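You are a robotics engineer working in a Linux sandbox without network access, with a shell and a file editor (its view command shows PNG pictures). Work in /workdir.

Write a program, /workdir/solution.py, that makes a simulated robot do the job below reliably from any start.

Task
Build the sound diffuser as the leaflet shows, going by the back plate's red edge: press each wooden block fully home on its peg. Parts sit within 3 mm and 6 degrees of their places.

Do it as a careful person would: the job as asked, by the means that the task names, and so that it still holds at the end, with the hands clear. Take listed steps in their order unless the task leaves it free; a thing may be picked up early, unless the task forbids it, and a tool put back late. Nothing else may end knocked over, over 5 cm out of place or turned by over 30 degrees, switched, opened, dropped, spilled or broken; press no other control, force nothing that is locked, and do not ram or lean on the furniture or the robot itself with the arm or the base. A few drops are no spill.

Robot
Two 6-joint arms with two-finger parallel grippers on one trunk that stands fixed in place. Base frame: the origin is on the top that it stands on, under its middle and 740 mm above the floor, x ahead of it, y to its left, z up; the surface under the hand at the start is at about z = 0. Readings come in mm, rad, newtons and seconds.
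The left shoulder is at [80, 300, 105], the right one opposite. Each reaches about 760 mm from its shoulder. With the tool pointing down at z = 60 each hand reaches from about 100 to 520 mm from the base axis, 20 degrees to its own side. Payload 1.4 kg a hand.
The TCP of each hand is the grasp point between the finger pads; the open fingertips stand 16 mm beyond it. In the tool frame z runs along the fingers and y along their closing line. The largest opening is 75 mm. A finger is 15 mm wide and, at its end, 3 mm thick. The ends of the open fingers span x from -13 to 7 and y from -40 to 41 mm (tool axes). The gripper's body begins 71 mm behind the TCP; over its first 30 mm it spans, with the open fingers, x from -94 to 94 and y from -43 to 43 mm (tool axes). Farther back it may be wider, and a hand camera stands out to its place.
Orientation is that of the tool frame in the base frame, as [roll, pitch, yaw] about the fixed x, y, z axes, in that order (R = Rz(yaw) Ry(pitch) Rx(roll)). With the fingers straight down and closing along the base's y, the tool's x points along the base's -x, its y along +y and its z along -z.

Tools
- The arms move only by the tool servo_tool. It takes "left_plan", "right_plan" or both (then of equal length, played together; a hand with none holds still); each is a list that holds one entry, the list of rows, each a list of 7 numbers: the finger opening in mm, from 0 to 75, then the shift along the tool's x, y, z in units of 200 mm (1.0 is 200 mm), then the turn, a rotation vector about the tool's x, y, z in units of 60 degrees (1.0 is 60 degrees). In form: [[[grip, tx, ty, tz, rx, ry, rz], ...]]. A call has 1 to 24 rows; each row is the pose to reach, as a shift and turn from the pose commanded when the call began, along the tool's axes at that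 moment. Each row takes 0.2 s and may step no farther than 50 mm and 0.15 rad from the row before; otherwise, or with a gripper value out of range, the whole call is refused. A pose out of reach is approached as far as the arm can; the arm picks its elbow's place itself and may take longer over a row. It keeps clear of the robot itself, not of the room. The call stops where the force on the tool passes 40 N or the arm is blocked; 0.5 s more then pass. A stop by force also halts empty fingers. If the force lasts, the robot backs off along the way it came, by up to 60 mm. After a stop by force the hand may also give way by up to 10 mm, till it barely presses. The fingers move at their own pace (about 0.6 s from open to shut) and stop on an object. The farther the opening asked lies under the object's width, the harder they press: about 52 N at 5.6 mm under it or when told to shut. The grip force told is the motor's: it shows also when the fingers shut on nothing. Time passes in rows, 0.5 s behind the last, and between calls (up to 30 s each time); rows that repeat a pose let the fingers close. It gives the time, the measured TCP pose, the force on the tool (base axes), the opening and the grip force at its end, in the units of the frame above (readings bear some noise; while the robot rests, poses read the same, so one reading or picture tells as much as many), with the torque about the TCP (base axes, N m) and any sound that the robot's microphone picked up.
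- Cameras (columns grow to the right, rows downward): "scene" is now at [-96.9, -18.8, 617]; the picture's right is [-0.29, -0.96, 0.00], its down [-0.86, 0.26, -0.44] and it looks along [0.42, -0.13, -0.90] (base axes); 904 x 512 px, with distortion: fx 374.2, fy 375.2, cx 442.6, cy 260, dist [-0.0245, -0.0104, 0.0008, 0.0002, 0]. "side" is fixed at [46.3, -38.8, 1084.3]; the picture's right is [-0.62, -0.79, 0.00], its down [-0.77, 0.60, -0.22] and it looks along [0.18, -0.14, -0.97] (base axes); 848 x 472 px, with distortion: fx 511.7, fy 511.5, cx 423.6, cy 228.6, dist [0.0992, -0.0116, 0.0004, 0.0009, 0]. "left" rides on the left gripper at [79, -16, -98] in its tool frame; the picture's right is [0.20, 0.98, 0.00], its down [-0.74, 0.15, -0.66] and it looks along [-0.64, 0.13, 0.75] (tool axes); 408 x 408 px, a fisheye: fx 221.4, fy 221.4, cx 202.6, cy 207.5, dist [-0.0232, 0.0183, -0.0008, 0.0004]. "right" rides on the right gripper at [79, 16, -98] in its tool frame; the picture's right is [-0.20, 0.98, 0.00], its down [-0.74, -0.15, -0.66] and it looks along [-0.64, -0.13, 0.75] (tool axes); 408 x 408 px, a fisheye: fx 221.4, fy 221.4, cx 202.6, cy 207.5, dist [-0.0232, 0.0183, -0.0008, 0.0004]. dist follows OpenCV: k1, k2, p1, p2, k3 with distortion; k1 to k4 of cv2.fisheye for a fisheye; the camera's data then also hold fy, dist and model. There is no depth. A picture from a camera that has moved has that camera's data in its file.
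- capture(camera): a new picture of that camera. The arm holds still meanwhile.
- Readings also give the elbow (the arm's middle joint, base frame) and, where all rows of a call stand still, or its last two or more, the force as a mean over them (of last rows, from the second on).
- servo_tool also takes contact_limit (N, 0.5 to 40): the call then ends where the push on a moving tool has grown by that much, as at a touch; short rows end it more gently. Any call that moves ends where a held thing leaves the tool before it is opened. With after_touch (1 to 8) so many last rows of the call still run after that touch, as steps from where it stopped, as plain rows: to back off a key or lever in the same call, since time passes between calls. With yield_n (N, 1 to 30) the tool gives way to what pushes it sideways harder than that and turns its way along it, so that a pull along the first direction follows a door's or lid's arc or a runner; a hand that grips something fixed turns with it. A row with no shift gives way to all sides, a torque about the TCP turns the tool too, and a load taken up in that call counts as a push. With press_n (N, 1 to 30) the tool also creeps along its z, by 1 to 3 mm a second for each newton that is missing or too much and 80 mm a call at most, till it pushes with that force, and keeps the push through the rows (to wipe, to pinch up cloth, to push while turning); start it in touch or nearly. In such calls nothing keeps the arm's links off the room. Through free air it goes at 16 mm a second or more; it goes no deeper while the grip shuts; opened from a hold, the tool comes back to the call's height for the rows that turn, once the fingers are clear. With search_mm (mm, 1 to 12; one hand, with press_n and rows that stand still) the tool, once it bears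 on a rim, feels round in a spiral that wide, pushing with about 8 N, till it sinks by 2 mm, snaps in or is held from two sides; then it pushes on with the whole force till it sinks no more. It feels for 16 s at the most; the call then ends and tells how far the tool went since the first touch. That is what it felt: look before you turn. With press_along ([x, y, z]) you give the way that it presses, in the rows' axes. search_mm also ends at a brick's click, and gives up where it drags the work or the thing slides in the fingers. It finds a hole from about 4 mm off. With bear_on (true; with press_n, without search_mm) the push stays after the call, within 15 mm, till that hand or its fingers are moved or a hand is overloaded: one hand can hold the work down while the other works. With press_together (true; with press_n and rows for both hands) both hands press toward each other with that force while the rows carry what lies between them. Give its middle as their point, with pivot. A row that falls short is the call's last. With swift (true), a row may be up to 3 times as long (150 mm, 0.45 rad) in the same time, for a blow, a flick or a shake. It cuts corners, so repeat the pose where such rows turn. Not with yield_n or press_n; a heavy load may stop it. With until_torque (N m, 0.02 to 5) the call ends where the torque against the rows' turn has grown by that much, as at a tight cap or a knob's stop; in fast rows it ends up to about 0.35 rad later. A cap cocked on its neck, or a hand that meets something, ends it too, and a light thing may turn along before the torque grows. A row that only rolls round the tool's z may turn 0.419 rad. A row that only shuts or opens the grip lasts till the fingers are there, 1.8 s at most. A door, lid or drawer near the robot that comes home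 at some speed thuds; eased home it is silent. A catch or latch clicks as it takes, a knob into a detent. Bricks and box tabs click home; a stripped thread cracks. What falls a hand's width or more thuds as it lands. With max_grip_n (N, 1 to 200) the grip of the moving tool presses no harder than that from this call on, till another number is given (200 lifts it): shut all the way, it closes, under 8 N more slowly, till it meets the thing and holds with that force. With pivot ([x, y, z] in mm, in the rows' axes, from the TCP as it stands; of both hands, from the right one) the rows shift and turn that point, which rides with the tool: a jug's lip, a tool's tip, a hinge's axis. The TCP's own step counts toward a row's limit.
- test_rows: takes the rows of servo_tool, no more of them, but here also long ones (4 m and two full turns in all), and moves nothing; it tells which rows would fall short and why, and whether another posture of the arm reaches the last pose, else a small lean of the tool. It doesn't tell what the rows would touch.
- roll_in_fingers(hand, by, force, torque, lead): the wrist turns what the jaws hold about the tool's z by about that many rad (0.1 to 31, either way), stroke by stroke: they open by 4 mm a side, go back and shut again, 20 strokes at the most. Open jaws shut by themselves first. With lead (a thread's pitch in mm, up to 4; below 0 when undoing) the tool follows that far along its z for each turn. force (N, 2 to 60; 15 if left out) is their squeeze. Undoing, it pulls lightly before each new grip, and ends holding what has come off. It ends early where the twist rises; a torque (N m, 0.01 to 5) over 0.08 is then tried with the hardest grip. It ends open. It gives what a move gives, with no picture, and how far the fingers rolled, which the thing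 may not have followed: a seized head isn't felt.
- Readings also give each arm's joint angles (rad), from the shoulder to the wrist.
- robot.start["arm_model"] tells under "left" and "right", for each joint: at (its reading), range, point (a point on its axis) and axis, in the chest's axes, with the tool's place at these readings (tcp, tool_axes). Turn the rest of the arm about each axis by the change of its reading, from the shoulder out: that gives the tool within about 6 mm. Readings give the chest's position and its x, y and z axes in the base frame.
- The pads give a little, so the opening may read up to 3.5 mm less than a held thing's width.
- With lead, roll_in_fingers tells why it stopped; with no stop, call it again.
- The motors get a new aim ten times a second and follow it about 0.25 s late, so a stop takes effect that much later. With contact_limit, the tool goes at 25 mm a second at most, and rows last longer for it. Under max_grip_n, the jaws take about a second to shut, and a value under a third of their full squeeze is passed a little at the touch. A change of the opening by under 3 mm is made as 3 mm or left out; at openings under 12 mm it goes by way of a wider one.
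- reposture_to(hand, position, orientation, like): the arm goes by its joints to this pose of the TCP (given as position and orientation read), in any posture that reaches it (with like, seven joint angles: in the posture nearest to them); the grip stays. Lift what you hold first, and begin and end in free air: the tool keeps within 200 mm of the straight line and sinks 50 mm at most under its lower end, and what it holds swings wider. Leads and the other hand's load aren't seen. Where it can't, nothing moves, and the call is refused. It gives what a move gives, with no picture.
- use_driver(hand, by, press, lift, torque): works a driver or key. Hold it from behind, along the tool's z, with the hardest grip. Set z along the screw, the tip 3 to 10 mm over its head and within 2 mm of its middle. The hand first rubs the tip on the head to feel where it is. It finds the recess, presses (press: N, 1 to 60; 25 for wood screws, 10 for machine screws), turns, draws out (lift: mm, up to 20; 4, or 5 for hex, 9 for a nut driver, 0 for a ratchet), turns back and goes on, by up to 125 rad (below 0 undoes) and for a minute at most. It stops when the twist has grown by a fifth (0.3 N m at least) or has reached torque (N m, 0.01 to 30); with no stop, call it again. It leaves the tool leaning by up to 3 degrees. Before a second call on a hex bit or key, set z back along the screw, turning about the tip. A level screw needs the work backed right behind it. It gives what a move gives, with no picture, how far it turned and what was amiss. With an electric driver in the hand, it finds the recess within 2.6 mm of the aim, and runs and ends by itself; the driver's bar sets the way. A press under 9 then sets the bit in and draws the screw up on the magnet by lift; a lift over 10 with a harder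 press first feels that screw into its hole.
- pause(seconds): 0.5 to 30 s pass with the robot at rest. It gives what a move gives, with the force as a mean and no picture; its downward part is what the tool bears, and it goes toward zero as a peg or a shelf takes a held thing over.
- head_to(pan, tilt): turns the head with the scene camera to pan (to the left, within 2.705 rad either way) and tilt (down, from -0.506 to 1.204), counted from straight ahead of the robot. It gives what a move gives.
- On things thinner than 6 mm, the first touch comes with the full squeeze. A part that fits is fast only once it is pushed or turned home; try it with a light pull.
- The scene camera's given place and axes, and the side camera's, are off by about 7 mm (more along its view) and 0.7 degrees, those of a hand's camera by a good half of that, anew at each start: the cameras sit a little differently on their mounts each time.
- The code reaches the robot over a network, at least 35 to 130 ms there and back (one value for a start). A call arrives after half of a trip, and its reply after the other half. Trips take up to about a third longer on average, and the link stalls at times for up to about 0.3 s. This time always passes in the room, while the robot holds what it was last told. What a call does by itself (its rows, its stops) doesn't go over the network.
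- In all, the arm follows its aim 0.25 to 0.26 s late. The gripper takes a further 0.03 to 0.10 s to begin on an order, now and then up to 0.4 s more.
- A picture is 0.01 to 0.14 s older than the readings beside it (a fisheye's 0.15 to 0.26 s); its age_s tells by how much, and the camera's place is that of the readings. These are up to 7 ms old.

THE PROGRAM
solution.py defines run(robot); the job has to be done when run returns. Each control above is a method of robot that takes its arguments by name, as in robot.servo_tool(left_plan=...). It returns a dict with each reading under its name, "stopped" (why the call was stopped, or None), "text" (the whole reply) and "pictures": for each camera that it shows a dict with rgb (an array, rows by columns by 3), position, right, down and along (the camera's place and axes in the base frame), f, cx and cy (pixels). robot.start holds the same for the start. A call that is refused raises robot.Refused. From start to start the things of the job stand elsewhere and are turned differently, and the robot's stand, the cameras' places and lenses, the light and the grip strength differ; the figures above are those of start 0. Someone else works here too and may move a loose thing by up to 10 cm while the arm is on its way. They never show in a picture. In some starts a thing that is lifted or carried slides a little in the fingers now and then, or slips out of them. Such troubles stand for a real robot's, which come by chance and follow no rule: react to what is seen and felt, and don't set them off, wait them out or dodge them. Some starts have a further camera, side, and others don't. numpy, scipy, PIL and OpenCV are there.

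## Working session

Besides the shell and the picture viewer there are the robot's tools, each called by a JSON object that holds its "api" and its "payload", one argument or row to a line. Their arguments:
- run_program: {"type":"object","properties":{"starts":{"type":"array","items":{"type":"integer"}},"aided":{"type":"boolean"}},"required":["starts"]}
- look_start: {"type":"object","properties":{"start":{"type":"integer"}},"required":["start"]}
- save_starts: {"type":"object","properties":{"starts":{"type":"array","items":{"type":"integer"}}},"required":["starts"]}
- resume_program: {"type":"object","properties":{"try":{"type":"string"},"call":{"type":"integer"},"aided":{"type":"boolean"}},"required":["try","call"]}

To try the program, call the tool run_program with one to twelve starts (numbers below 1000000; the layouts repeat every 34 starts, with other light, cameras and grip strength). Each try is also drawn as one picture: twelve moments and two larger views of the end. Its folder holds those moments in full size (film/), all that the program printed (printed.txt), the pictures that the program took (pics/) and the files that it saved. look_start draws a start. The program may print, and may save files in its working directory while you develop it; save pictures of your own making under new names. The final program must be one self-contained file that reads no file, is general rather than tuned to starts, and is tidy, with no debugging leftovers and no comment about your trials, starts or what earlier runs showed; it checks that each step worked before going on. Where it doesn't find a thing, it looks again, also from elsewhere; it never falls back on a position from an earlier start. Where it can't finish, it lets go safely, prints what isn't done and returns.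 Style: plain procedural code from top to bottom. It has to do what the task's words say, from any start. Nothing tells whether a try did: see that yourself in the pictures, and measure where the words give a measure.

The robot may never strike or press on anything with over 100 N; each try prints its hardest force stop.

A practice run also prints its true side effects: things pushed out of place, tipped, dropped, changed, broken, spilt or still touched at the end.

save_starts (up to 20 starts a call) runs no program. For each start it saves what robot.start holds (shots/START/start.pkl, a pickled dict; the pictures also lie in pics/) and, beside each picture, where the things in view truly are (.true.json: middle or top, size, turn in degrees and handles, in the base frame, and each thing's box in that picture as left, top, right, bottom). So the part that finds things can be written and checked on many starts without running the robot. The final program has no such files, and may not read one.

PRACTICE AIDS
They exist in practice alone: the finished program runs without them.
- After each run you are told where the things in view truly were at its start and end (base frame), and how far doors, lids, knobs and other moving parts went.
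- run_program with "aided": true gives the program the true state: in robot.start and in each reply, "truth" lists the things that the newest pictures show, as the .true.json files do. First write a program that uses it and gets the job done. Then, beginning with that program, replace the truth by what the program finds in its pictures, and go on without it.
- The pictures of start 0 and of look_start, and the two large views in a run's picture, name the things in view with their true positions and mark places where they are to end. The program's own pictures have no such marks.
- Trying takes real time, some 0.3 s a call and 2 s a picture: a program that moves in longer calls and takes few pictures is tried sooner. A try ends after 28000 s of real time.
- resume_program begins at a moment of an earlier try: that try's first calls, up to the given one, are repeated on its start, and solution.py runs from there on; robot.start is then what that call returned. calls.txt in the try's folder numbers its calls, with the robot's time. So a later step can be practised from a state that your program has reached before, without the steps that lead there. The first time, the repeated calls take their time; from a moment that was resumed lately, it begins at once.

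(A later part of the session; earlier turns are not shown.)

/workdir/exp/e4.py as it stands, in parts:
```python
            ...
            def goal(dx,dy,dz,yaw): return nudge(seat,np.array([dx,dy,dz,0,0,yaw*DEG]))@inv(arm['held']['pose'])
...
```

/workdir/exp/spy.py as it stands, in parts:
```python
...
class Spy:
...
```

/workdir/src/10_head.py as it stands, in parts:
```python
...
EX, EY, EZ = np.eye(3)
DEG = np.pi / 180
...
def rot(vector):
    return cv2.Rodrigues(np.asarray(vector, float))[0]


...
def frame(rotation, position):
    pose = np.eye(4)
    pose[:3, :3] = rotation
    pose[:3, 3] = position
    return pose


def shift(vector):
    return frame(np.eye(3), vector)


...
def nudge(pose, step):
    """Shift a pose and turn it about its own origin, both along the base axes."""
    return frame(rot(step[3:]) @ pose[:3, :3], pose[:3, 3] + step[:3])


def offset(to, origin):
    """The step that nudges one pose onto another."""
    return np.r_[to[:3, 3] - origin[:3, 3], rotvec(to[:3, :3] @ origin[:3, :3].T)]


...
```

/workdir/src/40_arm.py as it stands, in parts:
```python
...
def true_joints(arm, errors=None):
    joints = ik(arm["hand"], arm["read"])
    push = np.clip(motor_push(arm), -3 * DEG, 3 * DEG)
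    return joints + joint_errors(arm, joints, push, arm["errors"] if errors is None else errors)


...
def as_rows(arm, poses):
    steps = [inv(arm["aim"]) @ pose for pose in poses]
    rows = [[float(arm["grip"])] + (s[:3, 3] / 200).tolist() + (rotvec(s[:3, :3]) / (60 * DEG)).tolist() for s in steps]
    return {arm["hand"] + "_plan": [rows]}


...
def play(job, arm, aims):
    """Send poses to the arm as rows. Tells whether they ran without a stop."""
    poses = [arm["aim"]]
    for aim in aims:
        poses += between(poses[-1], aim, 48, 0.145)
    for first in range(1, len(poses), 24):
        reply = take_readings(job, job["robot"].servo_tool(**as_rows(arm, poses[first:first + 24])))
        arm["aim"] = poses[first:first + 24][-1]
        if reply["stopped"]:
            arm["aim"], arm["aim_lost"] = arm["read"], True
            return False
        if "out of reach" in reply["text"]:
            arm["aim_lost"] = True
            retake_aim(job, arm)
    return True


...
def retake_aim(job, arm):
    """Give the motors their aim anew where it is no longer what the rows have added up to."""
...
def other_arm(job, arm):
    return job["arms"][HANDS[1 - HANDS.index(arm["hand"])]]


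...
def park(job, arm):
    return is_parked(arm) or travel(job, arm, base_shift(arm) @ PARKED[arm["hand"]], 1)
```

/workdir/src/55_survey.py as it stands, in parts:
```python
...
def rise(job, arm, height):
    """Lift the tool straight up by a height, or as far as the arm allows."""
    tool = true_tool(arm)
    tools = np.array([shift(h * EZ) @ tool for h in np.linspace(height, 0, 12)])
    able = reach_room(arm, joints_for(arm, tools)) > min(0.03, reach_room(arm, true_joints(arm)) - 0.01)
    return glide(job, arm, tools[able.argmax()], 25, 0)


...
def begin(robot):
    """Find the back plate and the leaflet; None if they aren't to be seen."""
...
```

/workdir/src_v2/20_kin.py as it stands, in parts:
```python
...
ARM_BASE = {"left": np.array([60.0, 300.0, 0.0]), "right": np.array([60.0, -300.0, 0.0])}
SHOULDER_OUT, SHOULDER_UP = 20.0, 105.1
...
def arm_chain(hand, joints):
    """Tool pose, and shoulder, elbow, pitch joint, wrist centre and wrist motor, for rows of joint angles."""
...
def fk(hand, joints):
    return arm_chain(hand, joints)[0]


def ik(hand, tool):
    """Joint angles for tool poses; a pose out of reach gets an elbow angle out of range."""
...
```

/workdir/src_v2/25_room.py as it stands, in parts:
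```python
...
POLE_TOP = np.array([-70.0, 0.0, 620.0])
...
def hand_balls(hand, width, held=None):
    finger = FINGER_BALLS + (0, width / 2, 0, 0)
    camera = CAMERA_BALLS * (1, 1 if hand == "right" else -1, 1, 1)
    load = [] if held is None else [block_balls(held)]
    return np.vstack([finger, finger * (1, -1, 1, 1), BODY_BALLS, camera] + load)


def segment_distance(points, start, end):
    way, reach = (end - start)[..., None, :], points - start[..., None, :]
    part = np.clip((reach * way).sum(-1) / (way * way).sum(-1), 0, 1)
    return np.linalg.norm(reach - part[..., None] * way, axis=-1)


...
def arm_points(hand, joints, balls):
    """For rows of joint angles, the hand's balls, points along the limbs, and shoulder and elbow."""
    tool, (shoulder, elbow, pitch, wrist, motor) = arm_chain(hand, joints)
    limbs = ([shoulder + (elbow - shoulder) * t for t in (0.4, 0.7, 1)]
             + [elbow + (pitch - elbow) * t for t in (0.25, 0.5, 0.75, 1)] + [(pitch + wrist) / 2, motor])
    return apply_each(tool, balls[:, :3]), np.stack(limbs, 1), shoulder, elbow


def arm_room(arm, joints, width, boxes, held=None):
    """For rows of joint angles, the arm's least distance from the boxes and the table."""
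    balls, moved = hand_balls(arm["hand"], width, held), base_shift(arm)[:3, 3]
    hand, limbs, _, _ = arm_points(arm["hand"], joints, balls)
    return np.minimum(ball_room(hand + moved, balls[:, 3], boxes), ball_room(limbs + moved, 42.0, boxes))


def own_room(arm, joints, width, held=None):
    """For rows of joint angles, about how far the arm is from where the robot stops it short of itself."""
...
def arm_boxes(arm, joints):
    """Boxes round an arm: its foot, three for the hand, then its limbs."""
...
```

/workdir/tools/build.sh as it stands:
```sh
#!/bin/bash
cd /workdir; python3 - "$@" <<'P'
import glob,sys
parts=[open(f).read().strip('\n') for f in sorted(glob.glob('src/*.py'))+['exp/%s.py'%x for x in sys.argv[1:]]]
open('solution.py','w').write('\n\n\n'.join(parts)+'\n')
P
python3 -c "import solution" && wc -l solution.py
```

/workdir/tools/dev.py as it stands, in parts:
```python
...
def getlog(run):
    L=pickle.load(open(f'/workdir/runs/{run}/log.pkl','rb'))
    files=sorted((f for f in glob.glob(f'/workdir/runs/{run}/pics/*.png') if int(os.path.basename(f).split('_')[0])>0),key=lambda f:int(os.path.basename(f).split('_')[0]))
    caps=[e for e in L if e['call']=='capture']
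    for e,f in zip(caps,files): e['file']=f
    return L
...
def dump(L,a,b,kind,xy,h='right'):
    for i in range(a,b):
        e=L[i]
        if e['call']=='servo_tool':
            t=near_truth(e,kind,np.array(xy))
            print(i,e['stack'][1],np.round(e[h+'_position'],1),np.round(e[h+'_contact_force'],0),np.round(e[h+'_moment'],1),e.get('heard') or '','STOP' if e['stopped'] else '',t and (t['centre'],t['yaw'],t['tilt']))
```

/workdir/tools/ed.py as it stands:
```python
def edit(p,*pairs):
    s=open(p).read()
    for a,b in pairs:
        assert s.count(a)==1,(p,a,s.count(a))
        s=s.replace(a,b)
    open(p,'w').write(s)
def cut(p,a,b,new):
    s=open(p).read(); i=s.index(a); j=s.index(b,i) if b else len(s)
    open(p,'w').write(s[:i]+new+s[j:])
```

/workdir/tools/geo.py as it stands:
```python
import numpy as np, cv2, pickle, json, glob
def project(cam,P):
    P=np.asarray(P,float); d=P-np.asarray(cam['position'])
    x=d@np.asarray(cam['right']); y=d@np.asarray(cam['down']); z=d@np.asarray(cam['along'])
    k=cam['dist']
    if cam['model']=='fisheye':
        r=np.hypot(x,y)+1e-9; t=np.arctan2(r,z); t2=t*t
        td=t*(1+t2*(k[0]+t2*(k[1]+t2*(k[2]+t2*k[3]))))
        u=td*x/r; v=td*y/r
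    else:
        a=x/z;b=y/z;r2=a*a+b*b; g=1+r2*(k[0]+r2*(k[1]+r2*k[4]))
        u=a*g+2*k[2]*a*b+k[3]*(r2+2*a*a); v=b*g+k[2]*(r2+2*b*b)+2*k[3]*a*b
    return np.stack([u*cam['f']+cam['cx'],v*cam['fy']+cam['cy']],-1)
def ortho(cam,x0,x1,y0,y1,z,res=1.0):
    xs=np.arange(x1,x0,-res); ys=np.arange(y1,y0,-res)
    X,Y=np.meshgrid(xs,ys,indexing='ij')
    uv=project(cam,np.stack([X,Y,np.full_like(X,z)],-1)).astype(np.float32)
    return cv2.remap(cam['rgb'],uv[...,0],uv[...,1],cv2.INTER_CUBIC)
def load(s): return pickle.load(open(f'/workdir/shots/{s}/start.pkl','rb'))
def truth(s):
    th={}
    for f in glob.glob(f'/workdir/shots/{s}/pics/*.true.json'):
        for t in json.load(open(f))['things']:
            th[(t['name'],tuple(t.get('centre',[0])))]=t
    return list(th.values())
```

```bash
cd /workdir; cat > /tmp/a.py <<'E'
import sys; sys.path.insert(0,'tools')
from dev import *
import own
np.set_printoptions(precision=0)
L=getlog('015_start6')
for k in range(458,475):
    x=L[k]; job=x['job']; arm=job['arms']['right']
    print(k,x['call'],x['stack'][1:4],np.round(x.get('right_position',[0])),'aim before',arm['aim'][:3,3],'q',ik('right',arm['read'])/DEG,np.round(x.get('right_contact_force',[0])),'own',own_room(arm,true_joints(arm)[None],60))
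    if k in (469,471,472): print('    ',[l for l in x['text'].split('\n') if 'row' in l]); rows=np.array(x['kw']['right_plan'][0]); print(np.array([(arm['aim']@shift(r[1:4]*200))[:3,3] for r in rows]).tolist() if 0 else np.array([(arm['aim']@shift(r[1:4]*200))[:3,3] for r in rows]).round().tolist())
print([l for l in open('runs/015_start6/calls.txt')][466:475])
L=getlog('015_start2')
for k in range(194,203): print(k,L[k]['call'],L[k]['stack'][1:4],L[k]['text'][:330] if L[k]['call']=='test_rows' else '')
E
OMP_NUM_THREADS=1 python3 /tmp/a.py; ls runs/015_start6/film | head -30
```

```text
458 capture ['pick_up', 'carry_out', 'fill_cell'] [0] aim before [334. 125. 104.] q [ 49.  41.  61.  60.  38. -67.] [0] own [172.]
459 servo_tool ['follow', 'follow', 'follow'] [ 455. -208.  249.] aim before [334. 125. 104.] q [ 49.  41.  61.  60.  38. -67.] [ 5. -1.  2.] own [172.]
460 servo_tool ['follow', 'follow', 'follow'] [ 328. -388.  330.] aim before [ 446. -203.  254.] q [ -2.  13.  72.  65.  47. -35.] [ 1. -3.  3.] own [183.]
461 servo_tool ['follow', 'follow', 'follow'] [ 244. -437.  278.] aim before [ 322. -386.  328.] q [-46. -10.  81.  74.  52.  -1.] [ 0. -2.  2.] own [113.]
462 servo_tool ['follow', 'follow', 'follow'] [ 185. -459.  180.] aim before [ 244. -438.  276.] q [-75. -18. 102.  82.  50.  35.] [-0. -2.  1.] own [127.]
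463 test_rows ['come_over', 'put_down', 'carry_out'] [0] aim before [ 184. -457.  179.] q [-101.  -23.  131.   81.   49.   72.] [0] own [61.]
464 capture ['look', 'put_down', 'carry_out'] [0] aim before [ 184. -457.  179.] q [-101.  -23.  131.   81.   49.   72.] [0] own [61.]
465 servo_tool ['follow', 'glide', 'put_down'] [ 180. -463.   60.] aim before [ 184. -457.  179.] q [-101.  -23.  131.   81.   49.   72.] [0. 0. 2.] own [62.]
466 capture ['look', 'put_down', 'carry_out'] [0] aim before [ 180. -460.   57.] q [-102.   -9.  151.   48.   47.   70.] [0] own [51.]
467 servo_tool ['follow', 'glide', 'put_down'] [ 180. -462.   54.] aim before [ 180. -460.   57.] q [-102.   -9.  151.   48.   47.   70.] [-1. -1.  5.] own [52.]
468 servo_tool ['set_grip', 'put_down', 'carry_out'] [ 180. -462.   53.] aim before [ 180. -459.   51.] q [-102.   -7.  151.   47.   48.   69.] [1. 0. 2.] own [52.]
469 servo_tool ['follow', 'glide', 'rise'] [ 182. -455.   60.] aim before [ 180. -459.   51.] q [-102.   -7.  152.   46.   48.   69.] [ 1.  0. -3.] own [51.]
     ["right hand out of reach, approached as far as the arm can: row 1 (row 1: the arm would meet the robot's body; short by 11.0 mm and 0.017 rad)"]
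[[181.0, -456.0, 78.0], [183.0, -449.0, 112.0], [182.0, -451.0, 142.0], [181.0, -457.0, 153.0]]
470 servo_tool ['set_grip', 'let_go', 'carry_out'] [ 182. -454.   61.] aim before [ 181. -457.  153.] q [-102.   -9.  151.   50.   48.   69.] [ 0.  1. -2.] own [45.]
471 servo_tool ['follow', 'glide', 'rise'] [ 182. -455.   61.] aim before [ 181. -457.  153.] q [-102.   -9.  151.   51.   48.   69.] [ 0.  1. -1.] own [45.]
     ["right hand out of reach, approached as far as the arm can: row 1 (row 1: the arm would meet the robot's body; short by 31.0 mm and 0.052 rad)"]
[[182.0, -452.0, 121.0], [183.0, -447.0, 89.0], [185.0, -440.0, 122.0], [184.0, -441.0, 152.0], [183.0, -447.0, 163.0]]
472 servo_tool ['follow', 'glide', 'rise'] [ 181. -461.   48.] aim before [ 183. -447.  163.] q [-102.   -9.  151.   50.   48.   69.] [-1.  1.  4.] own [45.]
     ['stopped in row 3 (right hand): the force on the tool passed its limit at 87 N (the readings are from after the stop); the commanded pose is now the measured one']
[[183.0, -448.0, 124.0], [183.0, -449.0, 86.0], [184.0, -441.0, 113.0], [185.0, -439.0, 147.0], [184.0, -442.0, 171.0], [183.0, -446.0, 180.0]]
473 reposture_to ['travel', 'park', 'survey'] [ 181. -460.   48.] aim before [ 181. -461.   48.] q [-103.   -2.  152.   45.   50.   68.] [ 0.  0. -0.] own [49.]
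474 servo_tool ['follow', 'follow', 'travel'] [ 106. -524.  106.] aim before [ 181. -461.   48.] q [-103.   -2.  152.   46.   50.   68.] [-1. -0. -3.] own [49.]
['467 647.5 s servo_tool\n', '468 648.5 s servo_tool\n', '469 649.6 s servo_tool\n', '470 650.6 s servo_tool\n', '471 651.5 s servo_tool\n', '472 652.8 s servo_tool\n', '473 653.7 s reposture_to\n', '474 656.8 s servo_tool\n', '475 659.9 s servo_tool\n']
194 servo_tool ['follow', 'follow', 'travel'] 
195 capture ['look', 'inspect_ends', 'carry_out'] 
196 servo_tool ['follow', 'follow', 'travel'] 
197 servo_tool ['follow', 'follow', 'travel'] 
198 test_rows ['within_reach', 'pick_up', 'carry_out'] right hand would fall short: row 1 (row 1: joint 4 at its end (1 is at the shoulder); short by 527.0 mm and 1.117 rad; no clear posture reaches the last pose from here; it does with the tool turned by [0.192, 0.175, 0.0] rad about the base axes)
199 test_rows ['within_reach', 'pick_up', 'carry_out'] left hand would fall short: row 1 (row 1: joint 4 at its end (1 is at the shoulder); short by 202.0 mm and 1.466 rad; no clear posture reaches the last pose from here)
200 test_rows ['within_reach', 'pick_up', 'carry_out'] left hand would fall short: row 1 (row 1: joint 6 at its end (1 is at the shoulder); short by 186.0 mm and 1.396 rad; no clear posture reaches the last pose from here)
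201 test_rows ['within_reach', 'pick_up', 'carry_out'] left hand would fall short: row 1 (row 1: the arm would meet the robot's body; short by 199.0 mm and 1.449 rad; no clear posture reaches the last pose from here)
202 test_rows ['within_reach', 'pick_up', 'carry_out'] left hand would fall short: row 1 (row 1: the arm would meet the robot's body; short by 149.0 mm and 0.14 rad; no clear posture reaches the last pose from here)
00_0s.png
01_34s.png
02_81s.png
03_129s.png
04_193s.png
05_267s.png
06_377s.png
07_518s.png
08_660s.png
09_815s.png
10_942s.png
11_1085s.png
```

```bash
cd /workdir; cat > tools/own.py <<'E'
import sys; sys.path.insert(0,'tools')
from dev import *
import re
np.set_printoptions(precision=0)
def parts(h,q,width):
    balls=hand_balls(h,width); hand,limbs,shoulder,elbow=arm_points(h,q,balls); foot=ARM_BASE[h]
    wrist=arm_chain(h,q)[1][3]
    girth=np.minimum(balls[:,3],10)+np.maximum(balls[:,3]-22,0)
    d=[((segment_distance(hand,a,b)-girth)-g).min(1) for a,b,g in ((shoulder,elbow,52),(foot,foot+SHOULDER_UP*EZ,67),(0*EZ,100*EZ,55),(100*EZ,POLE_TOP,45))]
    d+=[segment_distance(limbs,100*EZ,POLE_TOP).min(1)-85, segment_distance(limbs[:,-1:],shoulder,elbow)[:,0],segment_distance(limbs[:,-1:],foot,foot+SHOULDER_UP*EZ)[:,0]]
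    return np.array(d).T
def collect(runs):
  out=[]
  for run in runs:
    L=getlog(run)
    for i,e in enumerate(L):
        if e['call'] not in('servo_tool','test_rows') or e['job'] is None: continue
        h='right' if 'right_plan' in e['kw'] else 'left'; arm=e['job']['arms'][h]
        if arm.get('aim_lost'): continue
        rows=np.array(e['kw'][h+'_plan'][0]); A=np.array([arm['aim']]+[arm['aim']@frame(rot(r[4:]*60*DEG),r[1:4]*200) for r in rows])
        m=re.search(r"row (\d+): the arm would meet the robot's body; short by ([\d.]+) mm",e['text'])
        if 'within_reach' in e['stack']:
            out.append((run,i,h,'no' if 'no clear posture' in e['text'] else 'ok',ik(h,A[-1]),rows[0,0],e['text']))
        elif m and 'bear_down' not in e['stack']:
            k=int(m.group(1)); step=offset(A[k],A[k-1]); back=float(m.group(2))/np.linalg.norm(step[:3])
            out.append((run,i,h,'edge',ik(h,nudge(A[k],-step*min(back,1))),rows[0,0],'back %.2f'%back))
        elif 'out of reach' not in e['text'] and 'fall short' not in e['text']:
            out+=[(run,i,h,'ok',q,rows[0,0],'') for q in ik(h,A[1:])]
  return out
if __name__=='__main__':
    D=collect(sys.argv[1:]); pickle.dump(D,open('/tmp/own.pkl','wb'))
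    P=[parts(d[2],d[4][None],d[5])[0] for d in D]
    ok=np.array([p for p,d in zip(P,D) if d[3]=='ok']); print('upper foot trunk pole limbpole motor-upper motor-foot; ok min',ok.min(0),len(ok))
    for c in (5,6): print(np.sort(ok[:,c])[:20])
    n=0
    for p,d in zip(P,D):
        if d[3]!='ok':
            n+=d[0]=='015_start2'
            if d[0]=='015_start2' and n>22: continue
            print(d[0],d[1],d[2][0],d[3],p,'q',d[4]/DEG,d[6][-62:] if 'does with' in d[6] else d[6][:9] if d[3]=='edge' else '')
E
OMP_NUM_THREADS=1 python3 tools/own.py 013_start{1,3,11,15,25,5} 015_start{2,3,6,7,8,9,21,26} | cut -c1-170
```

```text
upper foot trunk pole limbpole motor-upper motor-foot; ok min [-26.  -4.   3.  12.  -4. 143. 171.] 41629
[143. 157. 181. 182. 182. 182. 185. 185. 185. 185. 185. 185. 185. 185. 185. 186. 186. 186. 186. 186.]
[171. 199. 199. 201. 202. 202. 202. 202. 202. 202. 202. 202. 203. 203. 203. 203. 203. 204. 204. 204.]
013_start1 678 r no [ 13.  16. 306. 316. 136. 218. 234.] q [-38. -34. 150.  32.   2.  -0.]  tool turned by [-0.175, 0.14, -0.14] rad about the base axes)
013_start1 679 r no [ 15.   9. 300. 311. 114. 188. 204.] q [-39. -46. 158.  26.   3.  -1.] ool turned by [-0.157, 0.122, -0.175] rad about the base axes)
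013_start1 682 r edge [ 12.  15. 303. 312. 100. 235. 246.] q [-40. -57. 143.  39.   5.  -2.] back 1.47
013_start1 684 r edge [ 13.  16. 301. 310. 105. 236. 248.] q [-39. -57. 143.  40.   4.  -1.] back 0.84
013_start3 106 r edge [  2.   3. 183. 190. 227. 191. 208.] q [ 16. -33. 143.  71.  -7.  28.] back 0.18
013_start3 109 r edge [-11.  -0. 211. 215. 225. 209. 229.] q [ 15. -27. 138.  72.  -9.  16.] back 0.93
013_start11 106 l edge [230. 395. 154. 164.  62. 336. 529.] q [-78.  41.  74.  33. -22.  61.] back 1.13
013_start11 521 r edge [ -7.  -6. 253. 256. 168. 195. 215.] q [-51. -19. 141.  73.  17.   7.] back 2.79
013_start11 526 r edge [  0.  10. 246. 252. 174. 189. 208.] q [-47. -18. 144.  68.  18.  10.] back 0.77
013_start11 529 r edge [ -1.   9. 246. 252. 173. 189. 209.] q [-48. -18. 144.  68.  18.  10.] back 0.83
015_start2 198 r no [189. 326.  55.  65.  29. 309. 503.] q [85. 43. 66. 73. -1. 88.] he tool turned by [0.192, 0.175, 0.0] rad about the base axes)
015_start2 199 l no [ 19.  24.  48.  58.  31. 198. 216.] q [-101.  -26.  145.   60.  -10.   78.] 
015_start2 200 l no [ 20.  24.  48.  58.  27. 199. 217.] q [-106.  -24.  145.   60.   -0.   72.] 
015_start2 201 l no [ 26.  30.  45.  56.  35. 209. 229.] q [-121.  -16.  143.   59.    8.   57.] 
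015_start2 202 l no [ 21.  25.  48.  58.  29. 196. 215.] q [-102.  -23.  144.   65.   19. -105.] 
015_start2 203 l no [ 20.  25.  52.  62.  46. 195. 213.] q [-90. -26. 145.  62.  10. -92.] 
015_start2 204 l no [ 19.  24.  52.  61.  49. 195. 213.] q [-89. -26. 145.  62. -20.  90.] 
015_start2 205 l no [ 21.  26.  64.  74.  86. 198. 217.] q [-73. -24. 145.  60.  -1. -75.] 
015_start2 206 r no [188. 328.  60.  72.  44. 308. 505.] q [81. 45. 64. 74.  9. 84.] tool turned by [0.192, 0.175, -0.035] rad about the base axes)
015_start2 207 r no [190. 326.  56.  66.  19. 309. 502.] q [ 87.  43.  66.  73. -11.  90.]  tool turned by [0.192, 0.175, 0.035] rad about the base axes)
015_start2 208 l no [ 20.  25.  64.  74.  71. 198. 216.] q [-79. -26. 145.  60.   9. -80.] 
015_start2 209 l no [ 20.  25.  58.  68.  45. 195. 213.] q [-91. -26. 145.  62.  20. -93.] 
015_start2 210 l no [ 24.  28.  68.  80. 115. 202. 222.] q [-63. -18. 144.  59. -10. -64.] 
015_start2 211 l no [ 21.  24.  47.  58.  26. 198. 217.] q [-111.  -20.  145.   59.    9.   67.] 
015_start2 212 r no [187. 328.  57.  70.  50. 307. 505.] q [80. 47. 64. 74. 18. 82.]  tool turned by [0.192, 0.175, -0.07] rad about the base axes)
015_start2 213 l no [ 22.  26.  48.  58.  27. 195. 214.] q [-108.  -19.  143.   68.   28. -112.] 
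015_start2 214 l no [ 19.  24.  51.  61.  38. 196. 214.] q [-95. -26. 145.  61. -10.  83.] 
015_start2 215 l no [ 22.  26.  46.  56.  26. 203. 222.] q [-111.  -22.  144.   59.   -0.   67.] 
015_start2 216 l no [ 20.  24.  51.  61.  30. 196. 214.] q [-101.  -25.  146.   60.   -0.   77.] 
015_start2 217 l no [ 41.  43.  22.  41.  33. 243. 272.] q [-126.   16.  130.   68.   23.   29.] 
015_start2 218 l no [ 41.  40.  34.  45.  36. 226. 249.] q [-125.   -4.  138.   61.   14.   44.] 
015_start2 219 r no [190. 322.  48.  58.  19. 310. 497.] q [87. 42. 68. 72. -1. 98.] the tool turned by [0.209, 0.14, 0.0] rad about the base axes)
015_start6 446 r no [ 43.  44. 361. 371. 192. 186. 206.] q [-100.  -14.  150.   54.   49.   71.]  tool turned by [0.175, 0.017, 0.192] rad about the base axes)
015_start6 469 r edge [ 45.  44. 362. 372. 210. 187. 207.] q [-102.   -9.  150.   52.   48.   68.] back 0.40
015_start8 100 l no [243. 416. 169. 182.  51. 338. 552.] q [-80.  44.  72.  11. -14.  13.] 
015_start8 101 l no [229. 418. 170. 181.  43. 336. 584.] q [-81.  53.  49.  34. -11.  14.] 
015_start9 482 r no [232. 332.  46.  59.  12. 337. 492.] q [ 88.  31.  87.  30. -24.  33.] 
015_start9 483 r no [222. 311.  19.  30.   8. 332. 487.] q [ 89.  31.  85.  43. -19.  37.]  tool turned by [0.157, 0.175, 0.122] rad about the base axes)
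015_start9 493 l edge [ 24.  29.  66.  77.  53. 205. 223.] q [-83. -22. 145.  55.  10.  44.] back 1.27
015_start26 297 r edge [162. 171.   7.  27.  22. 278. 305.] q [ 84.  -9. 141.   8. -39.  41.] back 1.13
```

```bash
cd /workdir; python3 - <<'E'
import sys; sys.path.insert(0,'tools')
from ed import *
edit('src/40_arm.py',('''        if reply["stopped"]:
            arm["aim"], arm["aim_lost"] = arm["read"], True
            return False
        if "out of reach" in reply["text"]:
            arm["aim_lost"] = True
            retake_aim(job, arm)
    return True
''','''        if reply["stopped"] or "out of reach" in reply["text"]:
            arm["aim"], arm["aim_lost"] = arm["read"], True
            if not reply["stopped"]:
                retake_aim(job, arm)
            return not reply["stopped"]
    return True
'''))
E
cat > exp/e8.py <<'E'
import re
def run(robot):
    R=np.random.default_rng(1); out=[]
    job=begin(Spy(robot)); job['robot']=robot
    for arm in job['arms'].values():
        rise(job,arm,60); park(job,arm); retake_aim(job,arm)
    for hand,N in (('right',2200),('left',700)):
        arm=job['arms'][hand]; arm['grip']=60.0; s=1 if hand=='right' else -1
        q=R.uniform((-2.2,-1.3,0.5,-0.3,-1.2,-2.0),(2.2,1.5,3.0,1.5,1.2,2.0),(3000000,6))
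        T=fk(hand,q); k=(T[:,2,3]>15)&(T[:,2,3]<130)&(T[:,2,2]<-0.3)&(np.abs(T[:,2,1])<0.45)&(T[:,0,3]>0)&(T[:,0,3]<330)&(T[:,1,3]*s>-520)&(T[:,1,3]*s<330)
        q=q[k][:60000]; T=T[k][:60000]; idle=other_arm(job,arm); iq=ik(idle['hand'],idle['aim'])
        own=own_room(arm,q,60); oth=arm_room(arm,q,60,arm_boxes(idle,iq)); tab=arm_room(arm,q,60,[])
        near=np.linalg.norm(T[:,:2,3]-ARM_BASE[hand][:2],axis=1)<220
        groups=[np.nonzero((tab>0)&m)[0] for m in (near&(own<25)&(own>-30),near&(own<55)&(own>15)&(q[:,2]>2.4),~near&(own<30)&(own>-30),~near&(oth<20)&(oth<tab)&(oth>-30)&(own>10))]
        print(hand,[len(g) for g in groups])
        here=ik(hand,arm['aim'])
        for n in range(N):
            g=groups[(0,1,2,3,0,2)[n%6]]; goal=q[R.choice(g)]
            mid=np.r_[goal[0]-s*0.5*(s*goal[0]>1),0.2*goal[1]+0.15,min(goal[2],1.7),0.5*goal[3]+0.4,goal[4:]*0.7]
            path=np.vstack([np.linspace(here,mid,9)[1:],np.linspace(mid,goal,17)[1:]])
            try: t=robot.test_rows(**as_rows(arm,list(fk(hand,path))))['text']
            except robot.Refused as x: t='REFUSED '+str(x)
            out.append((hand,path,iq,t))
        pickle.dump(out,open('own.pkl','wb'))
E
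tools/build.sh spy e8
```

```text
1978 solution.py
```

{"api": "run_program", "payload": {
  "starts": [0],
  "aided": true
}}

```text
start 0: the program crashed; ended at 7 s after 4 calls; force stops 0; side effects: none; picture: runs/016_start0/film.png
truly, at the start (base frame, mm): orange diffuser block middle [363.0, -438.0, 37.0], turned -61.0 degrees; brown diffuser block middle [269.0, 8.0, 62.0], turned -87.0 degrees; beige diffuser block middle [269.0, -329.0, 25.0], turned -88.0 degrees; teal diffuser block middle [192.0, -1.0, 33.0], turned -88.0 degrees; teal diffuser block middle [258.0, 75.0, 33.0], turned -94.0 degrees; beige diffuser block middle [171.0, -331.0, 25.0], turned -20.0 degrees; brown diffuser block middle [270.0, -407.0, 62.0], turned -94.0 degrees; orange diffuser block middle [175.0, 73.0, 37.0], turned -107.0 degrees; brown diffuser block middle [290.0, -474.0, 33.0], turned 62.0 degrees; orange diffuser block middle [193.0, -487.0, 37.0], turned -89.0 degrees; beige diffuser block middle [428.0, 27.0, 25.0], turned 36.0 degrees; beige diffuser block middle [398.0, -329.0, 25.0], turned 166.0 degrees; teal diffuser block middle [385.0, 120.0, 33.0], turned -123.0 degrees; brown diffuser block middle [195.0, 169.0, 62.0], turned -88.0 degrees; teal diffuser block middle [193.0, -409.0, 50.0], turned -91.0 degrees; orange t-shirt middle [306.0, -685.0, 36.0], its own corners (two of the hem, then the upper outer ends) [[310.0, -764.0, 5.0], [302.0, -692.0, 5.0], [404.0, -636.0, 5.0], [229.0, -740.0, 5.0]], the middle of its top edge [329.0, -601.0, 9.0], 20% lying open
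truly, at the end (base frame, mm): orange diffuser block middle [363.0, -438.0, 37.0], turned -61.0 degrees; brown diffuser block middle [269.0, 8.0, 62.0], turned -87.0 degrees; beige diffuser block middle [269.0, -329.0, 25.0], turned -88.0 degrees; teal diffuser block middle [192.0, -1.0, 33.0], turned -88.0 degrees; teal diffuser block middle [258.0, 75.0, 33.0], turned -94.0 degrees; beige diffuser block middle [171.0, -331.0, 25.0], turned -20.0 degrees; brown diffuser block middle [270.0, -407.0, 62.0], turned -94.0 degrees; orange diffuser block middle [175.0, 73.0, 37.0], turned -107.0 degrees; brown diffuser block middle [290.0, -474.0, 33.0], turned 62.0 degrees; orange diffuser block middle [193.0, -487.0, 37.0], turned -89.0 degrees; beige diffuser block middle [428.0, 27.0, 25.0], turned 36.0 degrees; beige diffuser block middle [398.0, -329.0, 25.0], turned 166.0 degrees; teal diffuser block middle [385.0, 120.0, 33.0], turned -123.0 degrees; brown diffuser block middle [195.0, 169.0, 62.0], turned -88.0 degrees; teal diffuser block middle [193.0, -409.0, 50.0], turned -91.0 degrees; orange t-shirt middle [306.0, -685.0, 36.0], its own corners (two of the hem, then the upper outer ends) [[310.0, -764.0, 5.0], [302.0, -692.0, 5.0], [404.0, -636.0, 5.0], [229.0, -740.0, 5.0]], the middle of its top edge [329.0, -601.0, 9.0], 20% lying open
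Traceback (most recent call last):
  File "solution.py", line 1960, in run
    rise(job,arm,60); park(job,arm); retake_aim(job,arm)
                      ~~~~^^^^^^^^^
  File "solution.py", line 902, in park
    return is_parked(arm) or travel(job, arm, base_shift(arm) @ PARKED[arm["hand"]], 1)
                             ~~~~~~^^^^^^^^^^^^^^^^^^^^^^^^^^^^^^^^^^^^^^^^^^^^^^^^^^^^
  File "solution.py", line 1934, in wrapped
    r=g(*a,**k); after(r,*a,**k); return r
                 ~~~~~^^^^^^^^^^
  File "solution.py", line 1949, in _travel
    def _travel(r,job,arm,tool,rest=3): say(' travel',arm['hand'][0],r,tool[:3,3].round(),'off',fmt(offset(true_tool(arm),tool)))
                                        ~~~^^^^^^^^^^^^^^^^^^^^^^^^^^^^^^^^^^^^^^^^^^^^^^^^^^^^^^^^^^^^^^^^^^^^^^^^^^^^^^^^^^^^^^
  File "solution.py", line 1928, in say
    with open('trace.txt','a') as f: print('[%d t%.0f r%.0f]'%(len(LOG)-1,JOB[0]['robot'].t if JOB[0] else 0,time.time()-T0),*a,file=f)
                                           ~~~~~~~~~~~~~~~~~~^~~~~~~~~~~~~~~~~~~~~~~~~~~~~~~~~~~~~~~~~~~~~~~~~~~~~~~~~~~~~~~
TypeError: must be real number, not function
```

```bash
cd /workdir && ls && wc -l src/*.py && cat exp/e8.py && cat exp/spy.py && cat tools/build.sh
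```

```text
exp
pics
runs
shots
solution.py
src
src_v1
src_v2
start0
tools
v
  141 src/10_head.py
   73 src/20_kin.py
  135 src/25_room.py
  313 src/30_see.py
  236 src/40_arm.py
  170 src/45_find.py
  213 src/50_look.py
   72 src/55_survey.py
  178 src/60_plan.py
  359 src/70_work.py
 1890 total
import re
def run(robot):
    R=np.random.default_rng(1); out=[]
    job=begin(Spy(robot)); job['robot']=robot
    for arm in job['arms'].values():
        rise(job,arm,60); park(job,arm); retake_aim(job,arm)
    for hand,N in (('right',2200),('left',700)):
        arm=job['arms'][hand]; arm['grip']=60.0; s=1 if hand=='right' else -1
        q=R.uniform((-2.2,-1.3,0.5,-0.3,-1.2,-2.0),(2.2,1.5,3.0,1.5,1.2,2.0),(3000000,6))
        T=fk(hand,q); k=(T[:,2,3]>15)&(T[:,2,3]<130)&(T[:,2,2]<-0.3)&(np.abs(T[:,2,1])<0.45)&(T[:,0,3]>0)&(T[:,0,3]<330)&(T[:,1,3]*s>-520)&(T[:,1,3]*s<330)
        q=q[k][:60000]; T=T[k][:60000]; idle=other_arm(job,arm); iq=ik(idle['hand'],idle['aim'])
        own=own_room(arm,q,60); oth=arm_room(arm,q,60,arm_boxes(idle,iq)); tab=arm_room(arm,q,60,[])
        near=np.linalg.norm(T[:,:2,3]-ARM_BASE[hand][:2],axis=1)<220
        groups=[np.nonzero((tab>0)&m)[0] for m in (near&(own<25)&(own>-30),near&(own<55)&(own>15)&(q[:,2]>2.4),~near&(own<30)&(own>-30),~near&(oth<20)&(oth<tab)&(oth>-30)&(own>10))]
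        print(hand,[len(g) for g in groups])
        here=ik(hand,arm['aim'])
        for n in range(N):
            g=groups[(0,1,2,3,0,2)[n%6]]; goal=q[R.choice(g)]
            mid=np.r_[goal[0]-s*0.5*(s*goal[0]>1),0.2*goal[1]+0.15,min(goal[2],1.7),0.5*goal[3]+0.4,goal[4:]*0.7]
            path=np.vstack([np.linspace(here,mid,9)[1:],np.linspace(mid,goal,17)[1:]])
            try: t=robot.test_rows(**as_rows(arm,list(fk(hand,path))))['text']
            except robot.Refused as x: t='REFUSED '+str(x)
            out.append((hand,path,iq,t))
        pickle.dump(out,open('own.pkl','wb'))


import time, pickle, copy, sys, traceback
np.set_printoptions(suppress=True,linewidth=200,precision=1)
LOG=[]; JOB=[None]; T0=time.time()
def snap():
    if JOB[0] is None: return None
    return copy.deepcopy({k:v for k,v in JOB[0].items() if k!='robot'})
def slim(r):
    e=dict(r)
    if 'pictures' in e: e['pictures']={k:{a:b for a,b in p.items() if a!='rgb'} for k,p in e['pictures'].items()}
    return e
class Spy:
    def __init__(s,robot): s.r=robot; s.start=robot.start; s.Refused=robot.Refused; s.t=0; LOG.append(dict(slim(robot.start),call='start',kw={}))
    def __getattr__(s,name):
        def f(**kw):
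            t=time.time(); j=snap(); r=getattr(s.r,name)(**kw)
            e=slim(r); fr=sys._getframe(1); st=[]
            while fr and len(st)<9: st.append(fr.f_code.co_name); fr=fr.f_back
            e.update(call=name,kw=kw,job=j,real=time.time()-t,stack=[x for x in st if x not in('wrapped','<listcomp>')]); s.t=r.get('t',s.t)
            odd=[l for l in r.get('text','').split('\n') if 'leant' in l or 'out of reach' in l]
            if r.get('stopped') or r.get('heard') or odd: say('   !',name,e['stack'][1:5],r.get('stopped'),r.get('heard'),*odd)
            LOG.append(e); return r
        return f
def say(*a):
    with open('trace.txt','a') as f: print('[%d t%.0f r%.0f]'%(len(LOG)-1,JOB[0]['robot'].t if JOB[0] else 0,time.time()-T0),*a,file=f)
def fmt(o): return np.r_[o[:3],o[3:]/DEG]
def save(): pickle.dump(LOG,open('log.pkl','wb'))
def wrap(name,after):
    g=globals()[name]
    def wrapped(*a,**k):
        r=g(*a,**k); after(r,*a,**k); return r
    globals()[name]=wrapped
def _take(r,job,reply): JOB[0]=job
wrap('take_readings',_take)
def _learn(r,arm,slopes,miss,prior,post):
    LAST['miss']=miss; LAST['sd']=np.sqrt(np.diag(post))
    if len(miss)==1: say('  mount',miss,fmt(arm['errors'][18:24]))
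LAST={}
wrap('learn_errors',_learn)
def _sup(r,boxes): LAST['sup']=r; LAST['tries']=LAST.get('tries',0)+1
wrap('mean_support',_sup)
def _look(r,job,arm,loose=True):
    h=arm['held']
    say(' look',arm['hand'][0],'FAILED' if r is None else ('miss %s sd %s'%(fmt(LAST['miss']),fmt(LAST['sd']))),'sup %.2f/%d'%(LAST['sup'],LAST.pop('tries',0)),'' if h is None else 'held %s %.2f'%(h['pose'][:3,3],h.get('support',-1)))
wrap('look',_look)
def _travel(r,job,arm,tool,rest=3): say(' travel',arm['hand'][0],r,tool[:3,3].round(),'off',fmt(offset(true_tool(arm),tool)))
wrap('travel',_travel)
def _find(r,job,views): say(' found',len(r),'in',len(views),'least %.2f'%min([b['rating'] for b in r]+[9]))
wrap('find_blocks',_find)
#!/bin/bash
cd /workdir; python3 - "$@" <<'P'
import glob,sys
parts=[open(f).read().strip('\n') for f in sorted(glob.glob('src/*.py'))+['exp/%s.py'%x for x in sys.argv[1:]]]
open('solution.py','w').write('\n\n\n'.join(parts)+'\n')
P
python3 -c "import solution" && wc -l solution.py
```

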